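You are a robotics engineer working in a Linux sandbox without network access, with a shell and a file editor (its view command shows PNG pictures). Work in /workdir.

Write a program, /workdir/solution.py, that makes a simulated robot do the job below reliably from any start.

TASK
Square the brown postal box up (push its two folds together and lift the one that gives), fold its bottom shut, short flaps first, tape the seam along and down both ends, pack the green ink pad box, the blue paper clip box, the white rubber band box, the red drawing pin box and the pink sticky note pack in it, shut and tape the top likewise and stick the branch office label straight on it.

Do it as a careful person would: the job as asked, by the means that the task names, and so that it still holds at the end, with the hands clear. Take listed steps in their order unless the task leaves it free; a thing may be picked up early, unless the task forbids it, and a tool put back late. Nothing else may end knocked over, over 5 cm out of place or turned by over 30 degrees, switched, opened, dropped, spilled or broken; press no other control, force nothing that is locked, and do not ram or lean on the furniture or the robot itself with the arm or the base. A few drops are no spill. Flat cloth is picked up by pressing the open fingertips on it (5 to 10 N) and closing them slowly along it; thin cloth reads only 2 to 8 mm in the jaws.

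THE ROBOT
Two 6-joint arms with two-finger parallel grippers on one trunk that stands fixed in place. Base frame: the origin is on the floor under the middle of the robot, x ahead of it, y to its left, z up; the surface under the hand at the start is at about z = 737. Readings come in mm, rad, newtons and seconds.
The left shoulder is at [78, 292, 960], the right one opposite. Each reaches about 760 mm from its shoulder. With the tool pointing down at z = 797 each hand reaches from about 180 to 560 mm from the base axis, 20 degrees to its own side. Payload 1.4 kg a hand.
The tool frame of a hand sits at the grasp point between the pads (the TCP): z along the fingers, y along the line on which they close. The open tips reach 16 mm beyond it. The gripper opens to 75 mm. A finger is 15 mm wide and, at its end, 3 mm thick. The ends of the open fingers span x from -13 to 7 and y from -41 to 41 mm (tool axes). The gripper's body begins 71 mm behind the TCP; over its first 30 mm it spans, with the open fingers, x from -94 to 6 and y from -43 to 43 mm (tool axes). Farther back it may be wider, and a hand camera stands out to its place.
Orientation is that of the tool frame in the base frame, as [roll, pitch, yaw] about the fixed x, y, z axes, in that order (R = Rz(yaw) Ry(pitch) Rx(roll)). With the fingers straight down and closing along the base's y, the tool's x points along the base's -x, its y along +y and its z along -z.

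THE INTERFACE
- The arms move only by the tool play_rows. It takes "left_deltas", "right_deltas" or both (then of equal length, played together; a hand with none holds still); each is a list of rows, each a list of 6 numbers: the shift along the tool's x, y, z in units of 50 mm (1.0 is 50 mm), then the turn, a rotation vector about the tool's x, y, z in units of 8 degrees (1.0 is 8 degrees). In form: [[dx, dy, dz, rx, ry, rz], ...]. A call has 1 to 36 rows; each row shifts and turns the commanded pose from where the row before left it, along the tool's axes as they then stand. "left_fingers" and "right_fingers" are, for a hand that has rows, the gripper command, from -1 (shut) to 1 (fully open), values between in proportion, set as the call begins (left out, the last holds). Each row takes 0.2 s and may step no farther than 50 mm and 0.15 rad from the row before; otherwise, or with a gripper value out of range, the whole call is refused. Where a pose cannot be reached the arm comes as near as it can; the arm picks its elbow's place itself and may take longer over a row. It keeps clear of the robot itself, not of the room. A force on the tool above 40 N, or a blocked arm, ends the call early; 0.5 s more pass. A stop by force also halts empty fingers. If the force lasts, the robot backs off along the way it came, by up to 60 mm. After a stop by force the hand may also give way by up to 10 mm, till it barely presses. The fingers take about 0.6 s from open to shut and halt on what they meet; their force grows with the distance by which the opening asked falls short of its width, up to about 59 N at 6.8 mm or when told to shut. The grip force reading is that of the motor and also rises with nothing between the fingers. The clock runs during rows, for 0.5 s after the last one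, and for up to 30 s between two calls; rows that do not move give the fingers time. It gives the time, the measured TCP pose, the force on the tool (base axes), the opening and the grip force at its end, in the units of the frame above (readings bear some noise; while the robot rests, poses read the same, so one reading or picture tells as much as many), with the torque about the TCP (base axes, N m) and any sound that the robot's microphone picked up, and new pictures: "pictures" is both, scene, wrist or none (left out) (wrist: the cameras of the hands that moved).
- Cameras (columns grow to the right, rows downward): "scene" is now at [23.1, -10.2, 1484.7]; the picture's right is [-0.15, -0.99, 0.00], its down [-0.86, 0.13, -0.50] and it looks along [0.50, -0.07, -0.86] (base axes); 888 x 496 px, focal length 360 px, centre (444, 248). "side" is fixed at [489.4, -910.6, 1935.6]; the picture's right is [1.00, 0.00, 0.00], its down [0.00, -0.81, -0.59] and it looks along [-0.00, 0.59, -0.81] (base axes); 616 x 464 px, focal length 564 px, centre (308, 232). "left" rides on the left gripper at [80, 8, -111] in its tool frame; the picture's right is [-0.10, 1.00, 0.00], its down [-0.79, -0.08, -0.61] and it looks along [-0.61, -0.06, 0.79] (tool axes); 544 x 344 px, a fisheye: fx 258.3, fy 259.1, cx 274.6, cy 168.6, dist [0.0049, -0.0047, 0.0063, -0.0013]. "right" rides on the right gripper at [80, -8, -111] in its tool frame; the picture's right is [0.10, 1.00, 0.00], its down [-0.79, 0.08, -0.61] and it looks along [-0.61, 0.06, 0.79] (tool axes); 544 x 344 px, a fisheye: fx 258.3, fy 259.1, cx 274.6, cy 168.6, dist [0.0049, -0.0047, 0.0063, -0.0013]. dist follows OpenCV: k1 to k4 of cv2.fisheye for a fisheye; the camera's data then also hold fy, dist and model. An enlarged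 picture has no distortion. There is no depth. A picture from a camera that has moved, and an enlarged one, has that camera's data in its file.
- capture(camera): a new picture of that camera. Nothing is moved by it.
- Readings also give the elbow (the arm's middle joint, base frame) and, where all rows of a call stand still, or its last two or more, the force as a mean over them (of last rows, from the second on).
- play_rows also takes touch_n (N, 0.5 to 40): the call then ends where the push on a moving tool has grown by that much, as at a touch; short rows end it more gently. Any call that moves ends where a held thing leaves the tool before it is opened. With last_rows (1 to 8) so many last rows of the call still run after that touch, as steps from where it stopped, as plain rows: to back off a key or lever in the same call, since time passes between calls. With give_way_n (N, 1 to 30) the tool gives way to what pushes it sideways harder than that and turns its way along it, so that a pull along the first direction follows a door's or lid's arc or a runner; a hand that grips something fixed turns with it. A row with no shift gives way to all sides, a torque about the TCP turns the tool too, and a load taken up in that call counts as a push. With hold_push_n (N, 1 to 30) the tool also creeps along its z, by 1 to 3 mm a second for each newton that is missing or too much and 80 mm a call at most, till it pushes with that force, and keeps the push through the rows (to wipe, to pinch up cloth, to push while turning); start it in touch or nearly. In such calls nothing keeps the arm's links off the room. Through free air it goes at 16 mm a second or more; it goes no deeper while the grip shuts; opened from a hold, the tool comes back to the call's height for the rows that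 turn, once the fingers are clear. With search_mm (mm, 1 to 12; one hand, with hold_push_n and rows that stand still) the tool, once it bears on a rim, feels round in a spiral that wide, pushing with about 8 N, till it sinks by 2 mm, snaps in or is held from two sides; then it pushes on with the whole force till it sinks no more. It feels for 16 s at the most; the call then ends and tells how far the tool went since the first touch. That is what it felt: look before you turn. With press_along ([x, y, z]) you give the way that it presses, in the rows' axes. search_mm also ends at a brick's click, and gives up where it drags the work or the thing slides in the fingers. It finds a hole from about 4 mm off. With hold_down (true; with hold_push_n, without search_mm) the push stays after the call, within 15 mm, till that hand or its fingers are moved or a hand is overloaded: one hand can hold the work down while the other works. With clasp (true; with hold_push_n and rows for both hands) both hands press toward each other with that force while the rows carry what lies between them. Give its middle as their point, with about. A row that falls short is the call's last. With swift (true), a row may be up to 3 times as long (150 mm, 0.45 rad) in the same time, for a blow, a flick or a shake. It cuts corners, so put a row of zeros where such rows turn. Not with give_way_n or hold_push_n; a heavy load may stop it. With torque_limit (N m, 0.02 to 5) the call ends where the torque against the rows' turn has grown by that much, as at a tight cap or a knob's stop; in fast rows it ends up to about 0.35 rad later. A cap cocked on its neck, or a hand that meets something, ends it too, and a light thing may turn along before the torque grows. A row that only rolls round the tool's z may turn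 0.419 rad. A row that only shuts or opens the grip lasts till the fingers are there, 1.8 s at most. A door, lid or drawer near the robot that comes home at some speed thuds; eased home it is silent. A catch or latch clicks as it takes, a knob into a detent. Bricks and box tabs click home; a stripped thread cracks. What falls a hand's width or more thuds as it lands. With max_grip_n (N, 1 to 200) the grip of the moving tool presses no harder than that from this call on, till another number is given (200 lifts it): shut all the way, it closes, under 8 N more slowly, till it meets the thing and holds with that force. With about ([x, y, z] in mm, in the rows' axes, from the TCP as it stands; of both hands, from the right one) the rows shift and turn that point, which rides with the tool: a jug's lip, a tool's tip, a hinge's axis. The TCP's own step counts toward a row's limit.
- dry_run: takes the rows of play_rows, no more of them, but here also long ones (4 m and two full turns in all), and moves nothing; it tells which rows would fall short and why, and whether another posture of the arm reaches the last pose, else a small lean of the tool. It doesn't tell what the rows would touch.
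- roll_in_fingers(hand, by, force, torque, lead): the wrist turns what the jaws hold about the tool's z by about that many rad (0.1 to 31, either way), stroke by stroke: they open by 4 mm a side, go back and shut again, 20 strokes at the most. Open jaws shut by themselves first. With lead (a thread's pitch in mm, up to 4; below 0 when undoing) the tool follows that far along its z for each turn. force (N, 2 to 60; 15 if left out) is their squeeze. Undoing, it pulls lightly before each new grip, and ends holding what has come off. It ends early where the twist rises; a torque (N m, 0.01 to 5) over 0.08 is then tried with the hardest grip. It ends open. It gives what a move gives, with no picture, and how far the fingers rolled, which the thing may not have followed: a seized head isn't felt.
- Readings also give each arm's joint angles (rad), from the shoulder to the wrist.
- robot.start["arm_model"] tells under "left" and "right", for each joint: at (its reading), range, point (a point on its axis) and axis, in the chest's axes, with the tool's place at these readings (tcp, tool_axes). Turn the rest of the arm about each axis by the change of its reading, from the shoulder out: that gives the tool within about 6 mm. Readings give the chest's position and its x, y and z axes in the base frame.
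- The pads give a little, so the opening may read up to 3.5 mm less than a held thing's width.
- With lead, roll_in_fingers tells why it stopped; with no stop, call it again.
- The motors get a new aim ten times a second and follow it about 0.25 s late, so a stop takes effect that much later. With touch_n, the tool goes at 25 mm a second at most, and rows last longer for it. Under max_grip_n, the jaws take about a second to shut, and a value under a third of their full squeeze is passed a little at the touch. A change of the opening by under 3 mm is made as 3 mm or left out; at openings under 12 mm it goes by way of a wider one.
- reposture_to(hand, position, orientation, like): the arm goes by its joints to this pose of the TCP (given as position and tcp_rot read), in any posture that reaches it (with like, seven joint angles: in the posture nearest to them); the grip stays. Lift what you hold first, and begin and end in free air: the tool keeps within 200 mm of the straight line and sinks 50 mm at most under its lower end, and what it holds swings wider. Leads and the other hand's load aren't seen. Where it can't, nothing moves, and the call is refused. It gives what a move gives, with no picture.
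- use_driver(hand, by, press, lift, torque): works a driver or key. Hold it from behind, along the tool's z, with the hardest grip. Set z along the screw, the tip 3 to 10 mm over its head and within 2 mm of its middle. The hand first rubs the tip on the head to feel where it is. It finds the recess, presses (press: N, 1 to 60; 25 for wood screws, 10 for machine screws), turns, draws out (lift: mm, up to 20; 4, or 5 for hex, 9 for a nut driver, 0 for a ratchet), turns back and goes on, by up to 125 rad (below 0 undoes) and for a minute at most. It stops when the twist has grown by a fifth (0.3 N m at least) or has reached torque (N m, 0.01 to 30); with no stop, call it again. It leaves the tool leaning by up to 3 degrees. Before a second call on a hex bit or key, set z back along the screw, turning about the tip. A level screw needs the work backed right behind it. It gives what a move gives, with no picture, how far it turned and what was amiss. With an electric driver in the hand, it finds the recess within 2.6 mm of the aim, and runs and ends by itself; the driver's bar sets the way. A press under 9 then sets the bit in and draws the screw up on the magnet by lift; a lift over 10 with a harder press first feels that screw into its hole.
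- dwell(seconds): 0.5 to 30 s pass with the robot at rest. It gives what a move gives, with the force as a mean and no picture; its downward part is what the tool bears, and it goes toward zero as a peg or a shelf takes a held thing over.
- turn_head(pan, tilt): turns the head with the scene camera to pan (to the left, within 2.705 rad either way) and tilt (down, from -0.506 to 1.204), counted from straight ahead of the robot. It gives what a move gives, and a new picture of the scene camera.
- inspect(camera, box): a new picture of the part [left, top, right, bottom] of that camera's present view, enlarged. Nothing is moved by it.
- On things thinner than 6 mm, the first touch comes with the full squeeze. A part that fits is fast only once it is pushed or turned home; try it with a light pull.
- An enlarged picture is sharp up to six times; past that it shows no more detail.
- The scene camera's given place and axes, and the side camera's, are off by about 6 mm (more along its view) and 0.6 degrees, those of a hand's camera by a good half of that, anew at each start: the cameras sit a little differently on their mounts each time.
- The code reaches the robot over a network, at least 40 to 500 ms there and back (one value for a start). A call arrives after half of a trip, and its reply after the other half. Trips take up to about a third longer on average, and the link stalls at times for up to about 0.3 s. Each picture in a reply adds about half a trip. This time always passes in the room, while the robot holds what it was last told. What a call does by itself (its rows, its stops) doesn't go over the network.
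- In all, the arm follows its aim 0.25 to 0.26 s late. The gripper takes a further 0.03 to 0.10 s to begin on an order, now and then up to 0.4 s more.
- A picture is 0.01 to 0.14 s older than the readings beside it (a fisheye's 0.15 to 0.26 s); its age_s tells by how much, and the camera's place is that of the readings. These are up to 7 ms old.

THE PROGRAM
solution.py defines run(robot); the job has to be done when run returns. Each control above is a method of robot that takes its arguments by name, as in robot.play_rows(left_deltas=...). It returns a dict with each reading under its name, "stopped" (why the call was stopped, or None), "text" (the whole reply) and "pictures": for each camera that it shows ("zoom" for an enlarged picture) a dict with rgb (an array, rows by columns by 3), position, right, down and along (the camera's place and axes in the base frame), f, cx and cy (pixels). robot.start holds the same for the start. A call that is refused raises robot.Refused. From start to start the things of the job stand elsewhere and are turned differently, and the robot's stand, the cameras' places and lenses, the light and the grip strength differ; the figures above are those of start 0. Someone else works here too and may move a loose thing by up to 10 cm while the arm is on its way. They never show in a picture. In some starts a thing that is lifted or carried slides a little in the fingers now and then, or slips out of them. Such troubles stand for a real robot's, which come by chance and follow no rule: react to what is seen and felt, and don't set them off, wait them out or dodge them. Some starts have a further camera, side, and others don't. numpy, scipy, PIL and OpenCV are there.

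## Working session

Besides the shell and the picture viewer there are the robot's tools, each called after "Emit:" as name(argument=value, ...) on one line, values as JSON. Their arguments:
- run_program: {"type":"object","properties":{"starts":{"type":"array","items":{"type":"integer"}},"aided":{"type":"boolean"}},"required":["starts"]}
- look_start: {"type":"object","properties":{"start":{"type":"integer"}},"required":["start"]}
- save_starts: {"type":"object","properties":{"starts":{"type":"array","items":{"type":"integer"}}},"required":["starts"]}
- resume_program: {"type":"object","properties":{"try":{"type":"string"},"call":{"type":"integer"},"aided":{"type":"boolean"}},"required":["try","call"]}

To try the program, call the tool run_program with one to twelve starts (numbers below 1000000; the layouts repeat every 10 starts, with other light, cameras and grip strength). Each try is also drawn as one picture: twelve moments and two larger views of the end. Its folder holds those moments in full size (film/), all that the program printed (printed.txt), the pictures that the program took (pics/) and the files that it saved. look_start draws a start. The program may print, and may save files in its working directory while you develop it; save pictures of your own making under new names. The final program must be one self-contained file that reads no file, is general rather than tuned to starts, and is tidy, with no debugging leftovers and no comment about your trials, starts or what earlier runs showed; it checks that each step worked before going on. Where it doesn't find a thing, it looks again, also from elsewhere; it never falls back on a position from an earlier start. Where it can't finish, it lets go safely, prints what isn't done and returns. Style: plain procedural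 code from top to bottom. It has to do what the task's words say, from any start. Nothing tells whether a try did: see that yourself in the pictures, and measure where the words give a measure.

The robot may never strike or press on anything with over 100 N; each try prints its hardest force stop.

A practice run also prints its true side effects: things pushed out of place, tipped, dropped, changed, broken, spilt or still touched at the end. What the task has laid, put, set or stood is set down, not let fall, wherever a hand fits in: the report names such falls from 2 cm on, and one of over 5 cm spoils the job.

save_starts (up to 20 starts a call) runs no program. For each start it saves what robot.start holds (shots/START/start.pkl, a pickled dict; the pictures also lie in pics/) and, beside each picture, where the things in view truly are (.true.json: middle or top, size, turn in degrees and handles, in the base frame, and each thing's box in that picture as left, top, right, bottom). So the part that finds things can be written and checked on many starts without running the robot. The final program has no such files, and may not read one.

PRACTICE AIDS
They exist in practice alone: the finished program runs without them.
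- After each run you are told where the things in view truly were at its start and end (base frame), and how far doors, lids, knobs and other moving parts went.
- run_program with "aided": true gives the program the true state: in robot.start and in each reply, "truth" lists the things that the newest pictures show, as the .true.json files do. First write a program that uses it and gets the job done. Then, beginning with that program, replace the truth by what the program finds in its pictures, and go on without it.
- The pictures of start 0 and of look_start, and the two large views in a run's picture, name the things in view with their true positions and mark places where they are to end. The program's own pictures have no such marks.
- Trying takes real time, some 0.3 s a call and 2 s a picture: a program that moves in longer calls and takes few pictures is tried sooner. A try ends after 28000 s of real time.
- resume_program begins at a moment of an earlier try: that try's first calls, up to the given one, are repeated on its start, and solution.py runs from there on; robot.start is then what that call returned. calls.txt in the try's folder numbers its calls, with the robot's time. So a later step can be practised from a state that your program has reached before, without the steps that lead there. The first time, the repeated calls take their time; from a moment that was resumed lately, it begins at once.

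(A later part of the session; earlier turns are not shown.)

View /workdir/v/a.png

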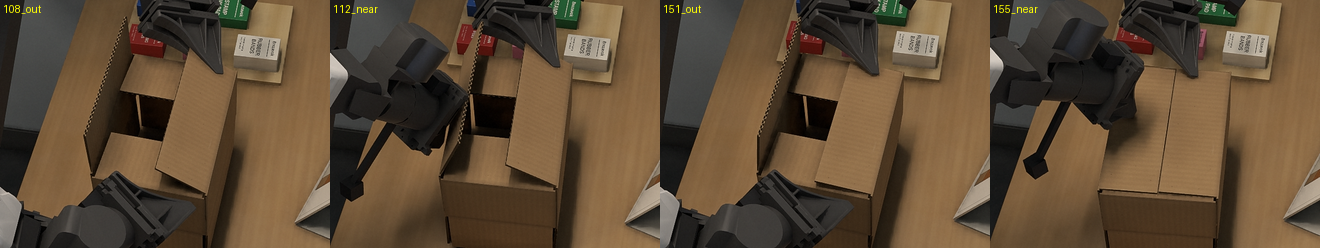

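```bash
cd /workdir && cat src/55_things.py src/60_square.py
```

```text
# ---------------------------------------------------------------- finding the things

def block(x, y, length, width, bottom, top):
    """The top and the sides of an upright block."""
    lid = vec(x, y, top) + np.array([(-1, -1, 0), (1, -1, 0), (1, 1, 0), (-1, 1, 0)]) * vec(length, width, 0) / 2
    drop = (top - bottom) * Z
    return [lid] + [np.array([a, b, b - drop, a - drop]) for a, b in zip(lid, np.roll(lid, 1, 0)) if top > bottom]


def circle(centre, radius):
    return centre + 1.02 * radius * level(np.arange(0, 360, 30))


def ring(centre, radius):
    """A thin ring, as faces."""
    inner, outer = circle(centre, radius - 0.3), circle(centre, radius + 0.3)
    return [np.array([inner[i - 1], inner[i], outer[i], outer[i - 1]]) for i in range(len(inner))]


# A thing in its own frame: its tint, the patches that have this tint, its faces and the blocks that it fills.
# A tint is log(red / green) and log(blue / green) less those of the table's wood.
Thing = namedtuple("Thing", "name tint patches faces blocks")
RED, WHITE = (0.72, 0.24), (-0.18, 0.28)


def packet(name, tint, length, width, height):
    faces = block(0, 0, length, width, 0, height)
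    return Thing(name, tint, faces[:1], faces, [(0, 0, length, width, 0, height)])


GREEN_BOX = packet("green ink pad box", (-0.8, -0.08), 84, 52, 22)
BLUE_BOX = packet("blue paper clip box", (-0.52, 0.76), 72, 46, 26)
WHITE_BOX = packet("white rubber band box", WHITE, 70, 48, 30)
RED_BOX = packet("red drawing pin box", RED, 60, 44, 28)
PINK_PACK = packet("pink sticky note pack", (0.27, 0.46), 52, 40, 32)
GOODS = (GREEN_BOX, BLUE_BOX, WHITE_BOX, RED_BOX, PINK_PACK)
BOARD_HEIGHT = 8
HUB, HANDLE = vec(36.5, 8.5, 54), (-93.5, -17.7, 120, 20, 12, 46)
GUN = Thing("tape gun", RED, [circle(HUB, 36), block(*HANDLE)[0]], block(*HANDLE) + ring(HUB, 36) + ring(HUB, 54),
            [HANDLE, *[(36.5, 8.5, *size, 0, 56) for size in ((106, 50), (86, 86), (50, 106))], (115, -35, 76, 54, 0, 56)])
FEEDER = (26, 0, 118, 120, 0, 74)
LABEL = Thing("branch office label", WHITE, block(0, 0, 114, 76, 75, 75), block(0, 0, 114, 76, 75, 75), [FEEDER, (0, 0, 114, 76, 70, 76)])


RIGID, WALLS, FLAPS = np.zeros(5), vec(1, 0, 0, 0, 0), vec(0, 1, 1, 1, 1)


def carton(lying, lower_flaps):
    """The postal box's shape, long side along y. Its values: the walls' angle, then the near, far, right and left upper flaps'."""
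    def faces(values):
        shear, near, far, right, left = values.T[..., None]
        slant = 150 * (sin(shear) * X - cos(shear) * Y)
        first = 110 * Y - (75 * X + 0 * slant if lying else slant / 2)
        corners = [first, first - 220 * Y, first - 220 * Y + slant, first + slant]
        quads = []
        for a, b, rim, upper_flap in zip(corners, corners[1:] + corners[:1], (45.5, 41.5) * 2, (near, right, far, left)):
            run = unit(b - a)
            inward = np.cross(Z, run)
            a, b = a - 2.5 * inward, b - 2.5 * inward
            quads.append((a - rim * Z, b - rim * Z, b + rim * Z, a + rim * Z))
            for up, angle in ((Z, upper_flap), (-Z, lower_flaps)):
                flap = 76 * (cos(angle) * up + sin(angle) * inward)
                hinge = a + rim * up + 2.5 * run, b + rim * up - 2.5 * run
                quads.append((*hinge, hinge[1] + flap, hinge[0] + flap))
        quads = np.array(quads).transpose(2, 0, 1, 3)
        return quads @ turn(Y, 90) + 78.5 * Z if lying else quads + (47.3 if lower_flaps else 121.5) * Z
    return faces


def spot_on(place, point):
    """A point of a thing's own frame in the base frame; a place is x, y, z and yaw."""
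    return place[:3] + point @ turn(Z, place[3]).T


def aim_on(place, aim):
    """An aim of a thing's own frame in the base frame."""
    c, s = cos(place[3]), sin(place[3])
    R = np.array([(c, -s, 0), (s, c, 0), (0, 0, 1)])
    return Aim(place[:3] + R @ aim.p, R @ aim.R, R @ aim.force, aim.at, aim.gap)


def paths_on(place, paths):
    return {hand: [aim_on(place, aim) for aim in aims] for hand, aims in paths.items()}


def solids_of(blocks, place):
    return [Solid(spot_on(place, vec(x, y, (bottom + top) / 2)), turn(Z, place[3]), vec(length, width, top - bottom) / 2)
            for x, y, length, width, bottom, top in blocks]


def note(thing, place):
    S.place[thing.name], S.solids[thing.name] = place, solids_of(thing.blocks, place)


def extent(box):
    """The least and the greatest corner of the postal box, in its own frame."""
    corners = carton(box.lying, box.lower_flaps)(box.angles[None]).reshape(-1, 3)
    return corners.min(0), corners.max(0)


def box_solid(box):
    low, high = extent(box)
    return solids_of([(*(low + high)[:2] / 2, *(high - low)[:2], low[2], high[2])], box.place)[0]


def note_box(**changes):
    """Record the postal box's place, stance or angles, and the room that it now takes."""
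    vars(S.box).update(changes)
    S.solids["box"] = [box_solid(S.box)]


def behind_box(view, points):
    """Which points the postal box hides, if its place is known."""
    if "box" not in S.solids:
        return np.zeros(points.shape[:-1], bool)
    return hidden(view, points, placed(carton(S.box.lying, S.box.lower_flaps)(S.box.angles[None]), S.box.place[None])[0])


def tints(view):
    """Each pixel's tint and, third, its brightness, all against the wood and card in the picture."""
    tone = cv2.transform(np.log(cv2.blur(view.rgb, (3, 3)) + np.float32(10)), np.array([(1, -1, 0), (0, -1, 1), [1 / 3] * 3]))
    wood = (abs(tone[..., 0] - 0.2) < 0.13) & (abs(tone[..., 1] + 0.33) < 0.18)
    return tone - (np.median(tone[wood], 0) if wood.any() else np.float32([0.19, -0.32, 4.85]))


def likeness(view, tint):
    """How much each pixel looks like a tint, from 0 to 1."""
    tone = tints(view)
    if tint == WHITE:
        return np.exp(-(norm(tone[..., :2] - tint) / 0.13) ** 2) * np.clip(3 * tone[..., 2] + 0.7, 0, 1)
    strength = np.clip(tone[..., :2] @ tint / dot(vec(*tint), tint), 0.65, 1.4)
    return np.exp(-(norm(tone[..., :2] - strength[..., None] * tint) / 0.16) ** 2)


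def best_views(views, point, count):
    """The views that show most of what is round a point, and largest."""
    def worth(view):
        pixels = project(view, circle(point, 35)[None])
        shown = sample(np.float32(~arm_mask(view)), pixels) * ~behind_box(view, circle(point, 35))
        return shown.mean() ** 3 * cv2.contourArea(np.float32(pixels[0])) ** 0.5
    chosen = sorted(views, key=worth)[-count:]
    return [view for view in chosen if worth(view) >= 0.15 * worth(chosen[-1])]


def find(thing, views, near, reach, rise=3):
    """The place of a thing within reach of a point on its ground, or None if the pictures do not show it."""
    cell = max(2, reach // 170)
    steps = np.arange(-reach - 170, reach + 170, cell)
    grid = near + steps[:, None, None] * Y + steps[:, None] * X
    raised = grid + np.mean([patch[0, 2] for patch in thing.patches]) * Z
    votes = seen = 0
    for view in views:
        shown = ~arm_mask(view)
        laid = sample(np.float32(np.dstack([likeness(view, thing.tint) * shown, shown])), project(view, raised))
        steepness = unit(view.p - raised)[..., 2] ** 2 * ~behind_box(view, raised)
        votes, seen = votes + laid[..., 0] * steepness, seen + laid[..., 1] * steepness
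    votes = np.float32(votes / (seen + 0.05))
    best, guess = 0.25, None
    for yaw in range(-180, 180, 6) if thing is GUN else range(-90, 90, 6):
        inside = np.zeros((170 // cell * 2 + 1,) * 2, np.float32)
        for patch in thing.patches:
            cv2.fillConvexPoly(inside, np.int32((patch @ turn(Z, -yaw))[:, :2] / cell + len(inside) / 2), 1)
        around = cv2.dilate(inside, np.ones((12 // cell * 2 + 1,) * 2)) - inside
        match = cv2.filter2D(votes, -1, inside / inside.sum() - around / around.sum()) * (norm(grid - near) <= reach)
        if match.max() > best:
            best, guess = match.max(), np.r_[grid.reshape(-1, 3)[match.argmax()], yaw]
    if guess is None:
        return None
    chosen = best_views(views, spot_on(guess, thing.patches[0].mean(0)), 5)
    place, _, quality = fit(chosen, lambda values: np.array([thing.faces]), guess, vec(5 + rise, 5 + rise, rise, 7), 300)
    print("   find", thing.name[:5], place, "m %.2f q %.2f" % (best, quality)) if rise < 10 or best < .45 or quality < .25 else None  # DEV
    return place if quality > 0.12 else None


def look_at(points, reach, attempt=0, swings=None):
    """Pictures of a point for each hand in points, swung outward round it by one of its swings; further attempts give others."""
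    aims = {hand: [resting(hand)] for hand in HANDS if hand not in points}

    def plan(hand, dip, swing, roll, back):
        heading = azimuth(points[hand] - SHOULDER[hand]) + (0, 25, -25)[attempt % 3] + SIDE[hand] * swing
        return rate({**aims, hand: [looking_at(points[hand], reach + back + 40 * attempt, heading, dip, heading + 180 + SIDE[hand] * roll)]})
    for hand in points:
        choices = by_preference((66, 58, 50, 42, 34, 26), (swings or {}).get(hand, (0, -15, 15, -30, 30)), (0, -30, 30), (0, 40, 80))
        aims = feasible(easiest((plan(hand, *choice) for choice in choices), enough=15)).paths
    return look_from({hand: aims[hand][0] for hand in points})


def look_for(thing, hand):
    """Find a thing anew near where it was last seen, from several sides if need be."""
    last = S.place[thing.name]
    for attempt in range(3):
        views = look_at({hand: last[:3] + 40 * Z}, 290, attempt) + [close_up("scene", last[:3], 240)]
        place = find(thing, views, last[:3], 130 + 60 * attempt)
        if place is not None and norm(place - last) > 20:  # it may have left the board, so its height is taken anew
            views += look_at({hand: place[:3] + 40 * Z}, 250, 1 + attempt % 2)
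            place = find(thing, views, np.r_[place[:2], S.table + BOARD_HEIGHT / 2 * (thing in GOODS)], 30, rise=6)
        if place is not None:
            return note(thing, place)
    raise Failed(f"the {thing.name} was not found")


def fit_box(views, leeway, reach=110, spin=30, others=()):
    """Fit the postal box to the pictures, as it is noted or in one of the other stances; leeway is that of its angles."""
    fits = [(fit(views, carton(box.lying, box.lower_flaps), np.r_[S.box.place[:2], S.table, S.box.place[3], box.angles],
                 np.r_[reach, reach, 3, spin, leeway], int(reach * spin * 2)), box) for box in (S.box, *others)]
    (values, _, quality), box = max(fits, key=lambda pair: pair[0].support)
    print("   box", values[[0, 1, 3, 4, 5, 6, 7, 8]].round().astype(int), "moved", (values[:4] - S.box.place)[[0, 1, 3]].round().astype(int), "q %.2f" % quality, "OTHER" * (box is not S.box), end=" ")  # DEV
    if quality > 0.13:
        note_box(place=vec(*values[:2], S.table, values[3]), angles=values[4:], lying=box.lying, lower_flaps=box.lower_flaps)
    return quality > 0.13


def look_at_box(leeway=RIGID, hands=HANDS, others=()):
    """Find the postal box anew, from several sides if need be."""
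    for attempt in range(3):
        middle = S.solids["box"][0].centre
        views = look_at({hand: middle for hand in hands}, 380, attempt)
        if fit_box(views + [close_up("scene", middle, 240)], leeway, 110 + 30 * attempt, 30 + 20 * attempt, others):
            S.box_seen = S.reply
            return
    raise Failed("the postal box was not found as it should stand")


def card_solid(points):
    """The leaning instruction card, from the spots that stand high over the table."""
    points = points[(points[:, 2] > S.table + 90) & (points[:, 0] > 450)]
    if len(points) < 20:
        return S.solids["card"]
    trios = np.random.default_rng(0).choice(points, (300, 3))
    normals = unit(np.cross(trios[:, 1] - trios[:, 0], trios[:, 2] - trios[:, 0]) + 1e-6)
    on_plane = abs(dot(points - trios[:, :1], normals[:, None])) < 6
    points = points[on_plane[on_plane.sum(1).argmax()]]
    R = axes(np.linalg.svd(points - points.mean(0))[2][2], Z)
    low, high = (points @ R).min(0) - vec(130, 30, 3), (points @ R).max(0) + vec(30, 30, 3)
    face = Solid(R @ (low + high) / 2, R, (high - low) / 2)
    back = R[:, 2] * np.sign(R[0, 2])
    return [face._replace(centre=face.centre + 60 * back, half=face.half + 60 * Z)]


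def survey():
    """Look round with both hands, calibrate, and find everything on the table."""
    views = []
    for angles in SURVEY:
        poses = {hand: posture(hand, vec(*angles)) for hand in HANDS}
        views += look_from({hand: Aim(pose.p, pose.R, at=NIL) for hand, pose in poses.items()})
        if angles[1] < 0:  # with the arms drawn back, the scene camera sees most
            views += [close_up("scene", WORK_AREA + side * Y, 300) for side in (-250, 250)]
    S.views = views  # DEV
    take_stock(views, calibrate(views))


def take_stock(views, points):
    """Find the table, the things of the job and what stands round them in the survey's pictures."""
    low = points[abs(points[:, 2] - WORK_AREA[2] - 10) < 60, 2]
    ground = np.r_[WORK_AREA[:2], np.percentile(low, 7) - BOARD_HEIGHT]
    for thing in (GREEN_BOX, BLUE_BOX, PINK_PACK, RED_BOX, WHITE_BOX, GUN, LABEL):
        known = [S.place[good.name][:3] for good in GOODS if good.name in S.place]
        near, reach = (np.mean(known, 0), 220) if known and thing in GOODS else (ground + BOARD_HEIGHT * Z * (thing in GOODS), 680)
        place = find(thing, views, near, reach, rise=12)
        if place is None:
            raise Failed(f"the {thing.name} was not found")
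        note(thing, place)
    S.table = np.median([S.place[good.name][2] - BOARD_HEIGHT for good in GOODS] + 2 * [S.place[GUN.name][2], S.place[LABEL.name][2]])
    S.solids["card"] = card_solid(points)
    goods = np.array([S.place[good.name] for good in GOODS])
    board = np.r_[goods[:, :2].mean(0), S.table, np.median(goods[:, 3])]
    S.solids["wall"] = solids_of([(0, 410, 2000, 400, -500, 1000)], board)  # the room may end not far beyond the goods
    S.box = SimpleNamespace(place=vec(*(0.6 * board + 0.4 * S.place[GUN.name])[:3], 0), lying=True, lower_flaps=0, angles=2 * WALLS)
    if not fit_box(best_views(views, S.box.place[:3] - 75 * Y, 5), RIGID, 200, 45):
        raise Failed("the flat postal box was not found")
    note_homes()


def note_homes():
    S.home, S.gun_home = np.r_[spot_on(S.box.place, -75 * Y), S.box.place[3]], S.place[GUN.name]
    # What lies on the table shows how far it reaches at least.
    feet = [spot_on(S.box.place, carton(True, 0)(S.box.angles[None]).reshape(-1, 3))]
    feet += [spot_on(S.place[thing.name], np.vstack(thing.faces)) for thing in GOODS + (GUN, LABEL)]
    S.table_top = cv2.convexHull(np.float32(np.vstack(feet)[:, :2]))
# ---------------------------------------------------------------- squaring the box up

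def approach(plan_for, leeway=RIGID):
    """Take the hands to where a plan for the box begins, following the box if it has been moved meanwhile."""
    expected = np.inf
    for _ in range(4):
        if S.box_seen is not S.reply:
            look_at_box(leeway)
        paths, confirmed = feasible(plan_for()).paths, norm(S.box.place - expected) < 6
        views, expected = look_from(starts(paths)), S.box.place
        stays = fit_box(views + [close_up("scene", S.solids["box"][0].centre, 240)], RIGID) and norm(S.box.place - expected) < 14
        if stays or confirmed:
            note_box(place=expected)
            return paths
    raise Failed("the postal box does not stay in its place")


def fold_tool(hand, lean, tilt):
    """Fingers leaning away from the robot and tilted toward the box, so that one corner of their tips leads."""
    return turn(Y, -lean) @ turn(X, SIDE[hand] * tilt) @ pointing(0, 90, SIDE[hand] * 15)


def shearing(hand, lean, angle, shift):
    """A hand's aim on its fold, in the lying box's frame, with the walls at this angle and the box shifted."""
    along, onward = sin(angle) * Z - cos(angle) * Y, cos(angle) * Z + sin(angle) * Y
    force = onward * np.interp(angle, (S.box.angles[0], S.box.angles[0] + 18, 112, 135), (0, 4.2, 4.2, 8))
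    force -= along * np.interp(angle, (10, 35, 50, 80), (18, 14, 11, 8))
    if hand == "left":
        lift = np.clip((angle - 65) / 15, 0, 1)  # the fingertip would stick if it slid on the table
        point, tilt, force = vec(0, 110, 9 * lift), 30, -force * Y - 2 * (1 - lift) * Z
    else:
        point, tilt = -110 * Y + 150 * along, np.interp(angle, (10, 90), (17, 42))
    return Aim(point + vec(-20, 0, 3.5) + shift, fold_tool(hand, lean, tilt), force, vec(7, SIDE[hand] * 3.5, 16), 0)


def plan_squaring():
    """The box is first nudged away from the tape gun; once its walls stand, it slides into the middle of its space."""
    rest = S.box.angles[0]
    angles = [rest, rest + 8, rest + 18, *np.linspace(max(35, rest + 20), 80, 4), 98, 112, 126, 140]
    nudge = np.clip(50 - room_round(spot_on(S.box.place, vec(20, -260, 20)[None]), ("box",)), 0, 15) * Y

    def leaning(hand, lean, slide):
        aims = [shearing(hand, lean, angle, slide if angle > 90 else nudge) for angle in angles if hand == "right" or angle < 100]
        hover = shifted(aims[0], vec(0, 5, 40)) if hand == "left" else shifted(aims[0], vec(0, -9, 40) - nudge)._replace(R=fold_tool(hand, lean, 6))
        plan = rate(paths_on(S.box.place, {hand: [hover] + aims}), ("box", "table", GUN.name))
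        return plan._replace(ease=min(plan.ease, rate(plan.paths, ("box", "table")).ease + 6))  # a finger may graze the heavy gun

    def slid(slide):
        return both(lambda hand: easiest((leaning(hand, lean, slide) for lean in (15, 22, 28, 34, 40, 45)), enough=4))
    return easiest(map(slid, (vec(0, -75, 0), vec(0, -100, 0), vec(-20, -120, 0))), enough=4)


def span():
    """How far apart the two hands' working points truly are."""
    return norm(feel("left").p - feel("right").p)


def feel_table(hovers):
    """Touch the table under hovering hands. Returns by how much each hand finds it higher than it was seen."""
    floors = {hand: shifted(aim, (S.table + 7 * abs(aim.R[2, 1]) - aim.p[2]) * Z) for hand, aim in hovers.items()}
    move({hand: [shifted(aim, 16 * Z)] for hand, aim in floors.items()}, mm=12)
    settle(*floors)
    move({hand: [aim, pushing(aim, -4 * Z)] for hand, aim in floors.items()}, mm=6, rest=2)
    rise = {hand: feel(hand).p[2] - aim.p[2] for hand, aim in floors.items()}
    print("   rise", np.array(list(rise.values())))  # DEV
    if abs(rise["left"]) > 7:
        move({hand: [aim] for hand, aim in hovers.items()})
        raise Failed("the table is not where it was seen")
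    return {hand: np.clip(rise.get(hand, rise["left"]), rise["left"] - 2.5, rise["left"] + 1.5) for hand in HANDS}


def folds_give(paths, offset):
    """Push the folds together and lift the right one. The walls rise only if the fingertip bears right in its crease."""
    contact = {"left": paths["left"][1], "right": paths["right"][1]._replace(p=paths["right"][1].p + offset * Z)}
    beside = shifted(paths["right"][0], (contact["right"].p - paths["right"][0].p) * Z)
    move({"left": [shifted(contact["left"], 2 * Z), pushing(contact["left"], -3 * Z)], "right": [beside]}, mm=8)
    settle("right", within=0.6)
    move({"right": [shifted(contact["right"], NIL), pushing(contact["right"], 6 * unit(contact["right"].force))]}, mm=4)
    print("   offset", offset, "span %.1f" % span(), feel("right").p - contact["right"].p, feel("left").p - contact["left"].p)  # DEV
    if abs(span() - norm(contact["left"].p - contact["right"].p)) < 9:
        move({hand: [contact[hand]] + aims[2:5] for hand, aims in paths.items()}, mm=8)
        height = min(feel("right").p[2] - contact["left"].p[2], 150)
        diagonal = np.hypot(220 + np.sqrt(150**2 - height**2), height)
        print("   height %.1f diagonal %.1f span %.1f" % (height, diagonal, span()), feel("right").p - S.arm["right"].aim.p, feel("right").force)  # DEV
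        if height > 60 and abs(span() - diagonal) < height**2 / 1000:
            return True
        move({hand: aims[3:1:-1] for hand, aims in paths.items()}, mm=12)
    move({hand: [shifted(contact[hand], NIL), aims[0]] for hand, aims in paths.items()}, mm=12)
    return False


def fold_past_square(paths):
    """The card springs back, so the walls are taken well past square before they are let go."""
    left, right = paths["left"][-1], paths["right"]
    trace("35")  # DEV
    move(part(paths, 5, 8), mm=14); trace("80")  # DEV
    move(part(paths, 8, 9), mm=14); trace("98")  # DEV
    note_box(place=S.box.place + np.r_[(left.p - paths["left"][1].p)[:2], 0, 0], angles=90 * WALLS)
    move({"left": [shifted(left, turn(Z, S.box.place[3]) @ vec(0, y, z)) for y, z in ((10, 5), (70, 55), (130, 95))]}, rest=0)
    trace("alone")  # DEV
    move({"right": right[9:]}, mm=14, rest=2)
    trace("over")  # DEV
    easing = zip(right[:6:-1], (3, 0, 3, 15, 40), (6, 4, 2, 0, 0))
    move({"right": [pushing(shifted(aim, rise * Z), -press * Z) for aim, rise, press in easing]}, mm=12)


def square_up():
    for offset, vigour in ((0.7, 1), (-0.8, 1.1), (2.2, 1.1), (0.7, 1.25), (-2.3, 1.2), (3.7, 1.2), (0, 1.3), (1.5, 1.3)):
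        paths = approach(plan_squaring, min(S.box.angles[0] - 2, 5) * WALLS)
        rise = feel_table(starts(paths) if S.box.angles[0] < 6 else {"left": paths["left"][0]})
        paths = {hand: [pushing(shifted(aim, rise[hand] * Z), vigour * aim.force) for aim in aims] for hand, aims in paths.items()}
        S.table += (rise["left"] + rise["right"]) / 2
        try:
            if folds_give(paths, offset):
                fold_past_square(paths)
        except Failed as mishap:
            recover("pushing the folds together", mishap)
        note_box(angles=60 * WALLS)
        look_at_box(58 * WALLS)
        if S.box.angles[0] > 65:
            return
    raise Failed("the flat box did not open")
```

```bash
cd /workdir && cat src/62_carry.py src/70_tape.py
```

```text
# ---------------------------------------------------------------- turning and tipping the box between both hands

def middle(box):
    """The height of the walls' middle over the table."""
    return 78.5 if box.lying else 47.3 if box.lower_flaps else 121.5


def limp(box):
    """Whether the box is still a mere tube, which shears."""
    return not box.lower_flaps and box.angles[2] < 20


def moved(box, place, tip=0):
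    """The box as it will be at another place, tipped away from the robot by 0, 90 or 180 degrees."""
    box = SimpleNamespace(**{**vars(box), "place": place})
    if tip and not box.lying:
        box.lower_flaps, box.angles = 90, 90 * WALLS
    box.lying ^= tip == 90
    return box


def within_table(points):
    """How far points lie within what is known of the table."""
    return min(cv2.pointPolygonTest(S.table_top, (float(x), float(y)), True) for x, y, _ in points)


LATTICE = np.mgrid[-1:1:5j, -1:1:7j, -1:1:5j].reshape(3, -1).T


def box_room(box, poses):
    """The room that the box has at these poses of its middle, the last of them on the table."""
    low, high = extent(box)
    body = (low + high) / 2 + LATTICE * (high - low) / 2 - middle(box) * Z
    swept = np.array([centre + body @ R.T for centre, R in poses])
    return min(room_round(swept, ("box",), 5).min(), within_table(swept[-1, [0, 4, 30, 34, -35, -31, -5, -1]]) + 45)


def sweep(box, place, tip):
    """The box's poses on its way to a place, and the room that it has on this way."""
    end, poses = moved(box, place, tip), []
    for share in np.linspace(0, 1, 7):
        x, y, _, yaw = box.place + (place - box.place) * share
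        height = middle(box) * cos(tip * share) + middle(end) * sin(tip * share)
        poses.append((vec(x, y, S.table + height), turn(Z, yaw) @ turn(Y, tip * share)))
    return poses, box_room(box, poses[1:]) + max(5, 8 - box_room(box, poses[:1]))


def plan_raising(box, place):
    """One hand pinches the upper flap of the lying box and stands it on its far end, or leads the standing box by this flap."""
    poses, room = sweep(box, place, 90 * box.lying)
    poses = poses if box.lying else [(centre, R @ turn(Y, 90)) for centre, R in poses]

    def plan(hand, heading, dip, along):
        point = vec(-88, -SIDE[hand] * along - 150 * cos(box.angles[0]), 150 * sin(box.angles[0]) - 73)
        tool = pointing(SIDE[hand] * heading, 0, -90 * SIDE[hand])
        held = [Aim(centre + R @ point, R @ turn(Y, max(dip - 15 * i, 0)) @ tool, gap=0) for i, (centre, R) in enumerate(poses)]
        free = [[opened(shifted(held[end], -back * poses[end][1][:, 0]), 44) for back in (62, 0)] for end in (0, -1)]
        lifted = [shifted(aim, 8 * Z) for aim in held[1:]]
        return rate({hand: free[0] + held[:1] + lifted + [pushing(held[-1], -1.5 * Z)] + free[1][::-1]}, ("box",), hand)
    styles = by_preference((25, 40, 10, 52), (0, 10, 20), (0, 40), HANDS[::-1])
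    plan = easiest(plan(style[-1], *style[:-1]) for style in styles if room > -4)
    return plan._replace(ease=min(plan.ease, room))


def wall_tools(hand, grips, swinging):
    """The ways in which a hand can set its shut fingertips on a wall.

    They grip the card only if they stand nearly square to it, and let it swing only if they touch it with a corner.
    """
    inward, rolls = SIDE[hand] * Y, range(-30, 151, 15)
    slants = range(25, 76, 10) if not grips else (17,) if swinging else (8, 17)
    spins = vec(-35, -15, 15, 35, 145, 165, 195, 215) if grips and swinging else np.arange(0, 360, 30)
    tools = np.array([axes(cos(slant) * inward + sin(slant) * (cos(roll) * X - sin(roll) * Z), inward) for slant in slants for roll in rolls])
    tools = (tools[:, None] @ turn(Z, spins[:, None])).reshape(-1, 3, 3)
    balls, radii = (HAND_BALLS[:, :3] - TIP) @ tools.transpose(0, 2, 1), HAND_BALLS[:, 3]
    return tools[((balls @ inward + radii < 0) | (balls @ Z - radii > 85) & (not swinging)).all(1)]


def corner_tools(hand, spin):
    """The ways in which a hand can set its open fingers astride the corner of the upright box that lies spin off its y axis."""
    inward, leans = SIDE[hand] * Y, (-0.05, 0.15, 0.35, 0.6, 0.9, 1.3, 1.8)
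    pointings = [unit(a * (inward + X) + b * (inward - X) - Z) for a in leans for b in leans]
    tools = np.array([axes(z, np.cross(across, z)) for z in pointings for across in (X, -X)])
    balls = np.vstack([HAND_BALLS] + [(FINGER_BALLS[3:] + vec(0, 22, 0, 0)) * vec(1, side, 1, 1) for side in (1, -1)])
    centres = ((balls[:, :3] - TIP) @ tools.transpose(0, 2, 1) - 118 * inward + 75 * Z) @ turn(Z, spin).T
    return tools[(distance(Solid(NIL, np.eye(3), vec(78.5, 113.5, 160)), centres) - balls[:, 3]).min(1) > -6]


# Of two hands on opposite walls, one has to grip; the other merely pushes.
SLIDING_TOOLS, SWINGING_TOOLS = [[{hand: wall_tools(hand, hand == gripping, swinging) for hand in HANDS} for gripping in HANDS]
                                 for swinging in (False, True)]
CORNER_TOOLS = {spin: {hand: corner_tools(hand, spin) for hand in HANDS} for spin in (-33, 33)}


def plan_clasp(stations, room, tools, spin, width, force=10, opening=0):
    """Both hands squeeze the box between them, along its y axis turned by spin, and take the point midway through the stations."""
    stations = np.array(stations[:1] * 2 + stations + stations[-1:] * 2)
    turns, free = turn(Z, stations[:, 3:] + spin), np.pad(np.zeros(len(stations) - 4), 2, "linear_ramp", end_values=2)[:, None]
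    plan = Plan(min(room, 12), {})
    for hand in sorted(HANDS, key=lambda hand: len(tools[hand])):
        inwards, R, best = turns @ (SIDE[hand] * Y), turns @ tools[hand][:, None], Plan(-np.inf, {})
        points = stations[:, :3] - inwards * (width / 2 + 1.5) - (free > 1) * (16 * inwards + (14 + opening) * R[..., 2])
        corners = vec(0, 0, 15) + vec(8, 3, 0) * np.tanh(8 * SIDE[hand] * tools[hand][:, 1])
        margins = joints_at(hand, points - dot(R, corners[:, None, None]), R)[1].min(1)
        for i in np.argsort(-margins)[:40]:
            if min(margins[i], plan.ease) <= max(best.ease, -8):
                break
            aims = [Aim(*pose, corners[i], opening) for pose in zip(points[i], R[i], force * inwards * (free == 0))]
            best = easiest((best, rate({hand: aims}, ("box",))), np.inf)
        plan = Plan(min(plan.ease, best.ease), {**plan.paths, **best.paths})
        if plan.ease < -8:
            break
    return plan


def plan_sliding(box, place):
    """The box is led by a flap while it is limp, between two walls once its bottom is folded, and by two corners once that is taped."""
    if limp(box):
        return plan_raising(box, place)
    poses, room = sweep(box, place, 0)
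    stations = [np.r_[centre + (28 if box.lower_flaps else 12) * Z, azimuth(R[:, 0])] for centre, R in poses]
    if box.lower_flaps or box.angles[1] == 90:
        return easiest(plan_clasp(stations, room, tools, spin, 230, 7, 44) for spin, tools in CORNER_TOOLS.items())
    stations[-1][3] += np.clip(place[3] - box.place[3], -2, 2)  # it lags as it is turned
    return easiest(plan_clasp(stations, room, tools, *way) for way in ((0, 227), (-90, 157)) for tools in SLIDING_TOOLS)


def plan_overturning(box, place):
    """Lifted off its middle by shut fingertips, the box swings past its side. It is then rolled over its bottom edge."""
    arc = [vec(-95, 0, 180)] + [vec(130 * sin(angle) - 78.5, 0, 130 * cos(angle)) for angle in (-8, 8, 22, 35, 48, 60)]
    stations = [np.r_[spot_on(box.place, vec(-35, 0, middle(box) - 22)), box.place[3]]] + [np.r_[spot_on(place, point), place[3]] for point in arc]
    room = sweep(box, place, 0)[1]
    return easiest(plan_clasp(stations, room, tools, 0, 227) for tools in SWINGING_TOOLS)


MOVES = {0: plan_sliding, 90: plan_raising, 180: plan_overturning}


def best_place(near, sway, *eases, tries=500):
    """A place about as far as sway from near, at which the least of these measures of ease is high enough, or highest."""
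    random, leaders, eases = np.random.default_rng(0), [Plan(-np.inf, {}, near)] * 4, list(eases)
    for attempt in range(tries):
        refining = attempt > tries / 5 and attempt % 2
        centre = leaders[random.integers(4)].choice if refining else near
        place, least = centre + sway * random.normal(size=4) * random.choice((0.1, 0.3) if refining else (1, 1.8)) * min(1, attempt / 40), np.inf
        rival = next((i for i, leader in enumerate(leaders) if (abs(leader.choice - place) <= sway).all()), -1)
        for ease in eases:
            least = min(least, ease(place))
            if least <= leaders[rival].ease:
                break
        else:
            leaders[rival] = Plan(least, {}, place)
            leaders.sort(key=lambda leader: -leader.ease)
        if leaders[0].ease >= 10 - 5 * attempt / tries:
            break
    return leaders[0]


def place_for(yaw, uses, tip=0):
    """A place about where the box lay flat, at which the plans in uses are easy; if tip is given, it is tipped there."""
    eases = [lambda place, use=use: use(moved(S.box, place, tip)).ease for use in (plan_standing, *uses)]
    eases += [lambda place: MOVES[tip](S.box, place).ease] * bool(tip)
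    return feasible(best_place(np.r_[S.home[:3], yaw], vec(45, 55, 0, 15), *eases))


def plan_standing(box):
    return Plan(box_room(box, [(box.place[:3] + middle(box) * Z, turn(Z, box.place[3]))]), {})


def next_stage(goal):
    """The goal, or a place on the way to it, to which the box can be slid in one move."""
    here = S.box.place
    places = [here + (goal - here) * share for share in (1, 0.55, 0.35)]
    stage = easiest((Plan(plan_sliding(S.box, place).ease, {}, place) for place in places), enough=4)
    if stage.ease < 2:
        legs = [lambda place: plan_sliding(S.box, place).ease, lambda place: plan_sliding(moved(S.box, place), goal).ease]
        stage = easiest((stage, best_place((here + goal) / 2, vec(30, 30, 0, 10), *legs, tries=60)))
    return feasible(stage).choice


def bring_box(yaw, *uses, enough=5):
    """Slide the box, in stages if need be, to a place where the plans in uses are easy; yaw is about how it has to stand."""
    goal = None
    for _ in range(6):
        ease = min(use(S.box).ease for use in uses)
        if ease < enough:
            goal = goal or place_for(yaw, uses)
        if ease >= enough or ease >= min(goal.ease - 3, 3):
            feasible(Plan(ease, {}))  # DEV
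            return
        carry(next_stage(goal.choice))
    raise Failed("the box did not get to where it can be worked on")


def carry(place, tip=0):
    """Take the box to a place, tipping it on the way, and see how it has come to stand."""
    paths = approach(lambda: MOVES[tip](S.box, place), 12 * WALLS * limp(S.box))
    start, stances = S.box.place, [moved(S.box, place, angle) for angle in range(0, tip + 1, 90)]
    (carry_clasped if len(paths) == 2 else carry_pinched)(paths)
    note_box(**vars(stances[-1]))
    look_at_box(12 * WALLS * limp(S.box), others=stances[:-1])
    if not tip and norm(S.box.place - place) > max(15, 0.7 * norm(start - place)):
        raise Failed("the box did not come along")


def carry_clasped(paths):
    width = norm(paths["left"][1].p - paths["right"][1].p) - 2
    for first, end, rest in ((1, 3, 1), (3, 4, 4), (4, 7, 0), (7, -2, 2)):
        move(part(paths, first, end), mm=9, deg=4, rest=rest)
        print("   span %.1f" % (span() - width), end="")  # DEV
        if abs(span() - width) > 16:
            break
    trace("carried")  # DEV
    holds = {hand: S.arm[hand].aim for hand in HANDS}
    move({hand: [shifted(aim, NIL), shifted(aim, -16 * unit(aim.force) - (14 + aim.gap) * aim.R[:, 2])] for hand, aim in holds.items()}, mm=12)


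def carry_pinched(paths):
    hand, = paths
    move(part(paths, 1, 2), mm=15)
    fingers(hand, 0, rows=5, max_grip_n=25)
    gripped = 1 < gap(hand) < 9
    if gripped:
        move(part(paths, 3, -2), mm=14, deg=5)
    trace("raised")  # DEV
    fingers(hand, 44)
    move({hand: [paths[hand][-1 if gripped else 0]]})
# ---------------------------------------------------------------- taping

ROLLER = vec(141.5, -50.5, 29)
GUN_BALLS = np.array([(x, -17.7, 29, 20) for x in (-140, -110, -80, -45)] + [(122, -38, 29, 28)]
                     + [(36.5 + x, 8.5 + y, 29, 30) for x in (-20, 20) for y in (-20, 20)])
# The gun lies with its handle toward the robot and can only be taken with the camera over the handle.
# The wrist reaches round both ends of the box only with the camera toward the roller, so the gun is turned first.
PLAIN_GRIP = Aim(vec(-52, -17.7, 26), pointing(0, 75), NIL, NIL, 60)
WORKING_GRIP = Aim(vec(-52, -17.7, 26), pointing(0, 88, 180), NIL, NIL, 60)


def gun_load(grip):
    return Load(GUN, grip, 4.3, (vec(8, -5, 29) - grip.p) @ grip.R, np.c_[(GUN_BALLS[:, :3] - grip.p) @ grip.R, GUN_BALLS[:, 3]])


def rolling(along, height, lean, force=NIL):
    """The gun's roller over the seam, from the middle of the box's top; the handle leans forward."""
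    gun = axes(-X, -cos(lean) * Z - sin(lean) * Y)
    return Aim(vec(0, along, height), gun @ WORKING_GRIP.R, force, (ROLLER - WORKING_GRIP.p) @ WORKING_GRIP.R, 0)


PRESS, TAB = 4.5, 60
FIRST_END = [rolling(-142, -TAB, 0), rolling(-126, -TAB, 0), rolling(-125.5, -TAB, 0, PRESS * Y), rolling(-125.5, -8, 5, PRESS * Y)]
FIRST_HALF = [rolling(-126, -6, 5), rolling(-123, 10, 8), rolling(-108, 14, 10), rolling(-106, 12, 10, -PRESS * Z), rolling(10, 12, 5, -PRESS * Z)]
SECOND_HALF = [FIRST_HALF[-1], rolling(106, 12, 30, -PRESS * Z)]
SECOND_END = [rolling(108, 14, 40), rolling(123, 10, 52), rolling(127, -6, 55), rolling(125.5, -8, 55, -PRESS * Y), rolling(125.5, -TAB, 55, -PRESS * Y)]
CUTTING = [rolling(130, -TAB, 30, -PRESS * Y), rolling(135, -TAB, 30), rolling(180, 25 - TAB, 25)]


def plan_taping(box):
    """The gun's stroke; the left hand first holds both flaps shut, then steadies the box from beside the seam."""
    top = box.place + vec(0, 0, middle(box) + 47.3, 0)

    def plan(stroke, holds):
        alone = rate(paths_on(top, {"right": stroke}), ("box", GUN.name), load=gun_load(WORKING_GRIP))
        if alone.ease < -4:
            return alone
        return easiest(rate(paths_on(top, {"left": [hold] * len(stroke), "right": stroke}), ("box", GUN.name), load=gun_load(WORKING_GRIP)) for hold in holds)

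    first = plan(FIRST_END + FIRST_HALF, (Aim(vec(0, 78, 4), pointing(heading, dip), -21 * Z, TIP, 75)
                                          for heading, dip in by_preference((-95, -110, -80), (45, 35, 55))))
    second = plan(SECOND_HALF + SECOND_END + CUTTING, (Aim(vec(60, along, 4), pointing(heading, dip), -18 * Z, TIP, 0)
                                                       for along, heading, dip in by_preference((20, -20), (-150, -130, -170, -115), (35, 45, 25))))
    return Plan(min(first.ease, second.ease), {}, (first.paths, second.paths))


def over(aim, height=60):
    return shifted(aim, height * Z)


def gun_rest():
    """A place near its own at which the gun lies turned for the working grip, out of the box's way."""
    home = S.gun_home

    def plan(x, y, spin):
        place = home + vec(0, 0, 0, spin)
        place[:3] += spot_on(home, PLAIN_GRIP.p + vec(x, y, 0)) - spot_on(place, PLAIN_GRIP.p)
        balls = spot_on(place, GUN_BALLS[:, :3])
        room = min(room_round(balls, (GUN.name,), GUN_BALLS[:, 3] + 6), within_table(balls[3:]) + 30)
        if room > -4:
            grips = [aim_on(place, grip) for grip in (PLAIN_GRIP, WORKING_GRIP)]
            room = min(room, rate({"right": grips + [over(grip) for grip in grips]}, (GUN.name, "table")).ease, 10)
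        return Plan(room + norm(balls - S.home[:3]).min() / 40 - 5, {}, place)
    return feasible(easiest((plan(*choice) for choice in itertools.product(range(-100, 161, 20), range(-140, 41, 20), range(40, 111, 10))), np.inf)).choice


def reach_for(thing, hand, grip, back):
    """Take a hand to where its way to a grip on a thing begins, following the thing if it has been moved meanwhile."""
    expected = np.inf
    for _ in range(4):
        look_for(thing, hand)
        confirmed, expected = norm(S.place[thing.name] - expected) < 5, S.place[thing.name]
        views = look_from({hand: aim_on(expected, shifted(grip, back))})
        place, _, quality = fit(views, lambda _: np.array([thing.faces]), expected, vec(20, 20, 3, 10), 600)
        print("   stays", place - expected, "q %.2f" % quality)  # DEV
        if confirmed or quality > 0.25 and norm(place - expected) < 7:
            return aim_on(expected, grip)
    raise Failed(f"the {thing.name} does not stay in its place")


def take_gun(grip):
    aim = reach_for(GUN, "right", grip, 70 * Z)
    move({"right": [over(aim, 30), aim]}, mm=15)
    settle("right")
    fingers("right", 0, max_grip_n=200)
    print("   gun gap", gap("right"))  # DEV
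    if not 16 < gap("right") < 27:
        move({"right": [aim, over(aim)]})
        raise Failed("the fingers missed the tape gun's handle")
    S.arm["right"].load = gun_load(grip)
    del S.solids[GUN.name]


def set_down(hand, place):
    """Lower what a hand holds on to a place just below, and leave it there."""
    thing, grip = S.arm[hand].load[:2]
    aim = opened(aim_on(place, grip), 0)
    move({hand: [over(aim, 12), aim]}, mm=8)
    S.arm[hand].load = None
    note(thing, place)
    move({hand: [aim, opened(aim, grip.gap)]}, rest=2)
    move({hand: [over(S.arm[hand].aim)]})


def put_back(hand):
    thing, grip = S.arm[hand].load[:2]
    travel({hand: over(opened(aim_on(S.place[thing.name], grip), 0), 70)}, pace=0.7)
    set_down(hand, S.place[thing.name])


def plan_gun_grip(grip, *places):
    aims = [aim_on(place, grip) for place in places]
    return rate({"right": aims + [over(aim) for aim in aims]}, (GUN.name, "table"), grip)


def turn_gun(place):
    """Lift the gun a little and lay it down at a place near by."""
    grip = easiest(plan_gun_grip(grip, S.place[GUN.name], place) for grip in (PLAIN_GRIP, WORKING_GRIP)).choice
    take_gun(grip)
    move({"right": [over(S.arm["right"].aim, 15)]}, mm=8)
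    move({"right": [over(opened(aim_on(place, grip), 0), 15)]}, mm=12, deg=5)
    set_down("right", place)


def put_gun_home():
    turn_gun(S.gun_home)
    look_for(GUN, "right")
    miss = S.place[GUN.name] - S.gun_home
    if norm(miss[:2]) > 25 or abs(wrap(miss[3])) > 15:
        raise Failed("the tape gun is not back in its place")


TAPE_TINT = vec(0.17, -0.3, 0)


def bare_stretches():
    """Look along the seam and down both ends; returns how many of these three stretches are seen to lack tape."""
    top = S.box.place + vec(0, 0, middle(S.box) + 47.3, 0)
    views = look_at({hand: spot_on(top, -80 * SIDE[hand] * Y) for hand in HANDS}, 330, swings={"right": (65, 50, 30, 0)})
    stretches = [(Z, np.arange(-100, 101, 10)[:, None] * Y)] + [(end, 114 * end - np.arange(8, 30, 3)[:, None] * Z) for end in (Y, -Y)]
    bare = 0
    for normal, line in stretches:
        shares = []
        for view in views:
            points = spot_on(top, line[:, None] + vec(0, -45, 45)[:, None] * X)
            pixels = project(view, points)
            facing = unit(view.p - points[:, 0]) @ turn(Z, top[3]) @ normal
            seen = (sample(np.float32(~arm_mask(view)), pixels) > 0.9).all(1) & (facing > 0.25)
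            colour = sample(tints(view), pixels) @ TAPE_TINT / dot(TAPE_TINT, TAPE_TINT)
            if seen.mean() > 0.5:
                shares.append((colour[:, 0] - colour[:, 1:].mean(1) > 0.4)[seen].mean())
                print("   tape", normal.astype(int), "%.1f %.1f" % (shares[-1], np.median(colour[:, 0] - colour[:, 1:].mean(1))), end="")  # DEV
        bare += max(shares, default=1) < 0.8
    return bare


def tape_seam():
    """Roll one strip up the right end, along the seam and down the left end."""
    if plan_gun_grip(WORKING_GRIP, S.place[GUN.name]).ease < -2:
        turn_gun(gun_rest())
    look_at_box(vec(0, 40, 40, 0, 0))
    bring_box(azimuth(S.home) + 55, plan_taping, enough=-1)
    first, second = feasible(plan_taping(S.box)).choice
    take_gun(WORKING_GRIP)
    move({"right": [over(S.arm["right"].aim, 90)]}, mm=15)
    travel({"right": first["right"][0], "left": over(first["left"][0], 70)}, pace=0.7)
    move({"left": [shifted(first["left"][0], 30 * Z), first["left"][0]]}, mm=8)
    trace("held")  # DEV
    move({"right": first["right"], "left": resisting(first["left"][0], first["right"])}, mm=7, deg=4)
    trace("half")  # DEV
    move({"left": [over(first["left"][0], 0), over(first["left"][0], 40)]})
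    travel({"left": over(second["left"][0], 30)}, rest=0)
    move({"left": [over(second["left"][0], 0), second["left"][0]]}, mm=10)
    move({"right": second["right"], "left": resisting(second["left"][0], second["right"])}, mm=7, deg=4)
    trace("taped")  # DEV
    note_box(angles=90 * (WALLS + FLAPS))
    move({"left": [over(second["left"][0], 0), over(second["left"][0], 40)]})
    travel({"left": resting("left")})
    put_back("right")
    look_at_box(vec(0, 45, 45, 0, 0))
    if min(S.box.angles[1:3]) < 75 or bare_stretches():
        raise Failed("the tape does not hold the seam from end to end")
    note_box(angles=90 * (WALLS + FLAPS))
```

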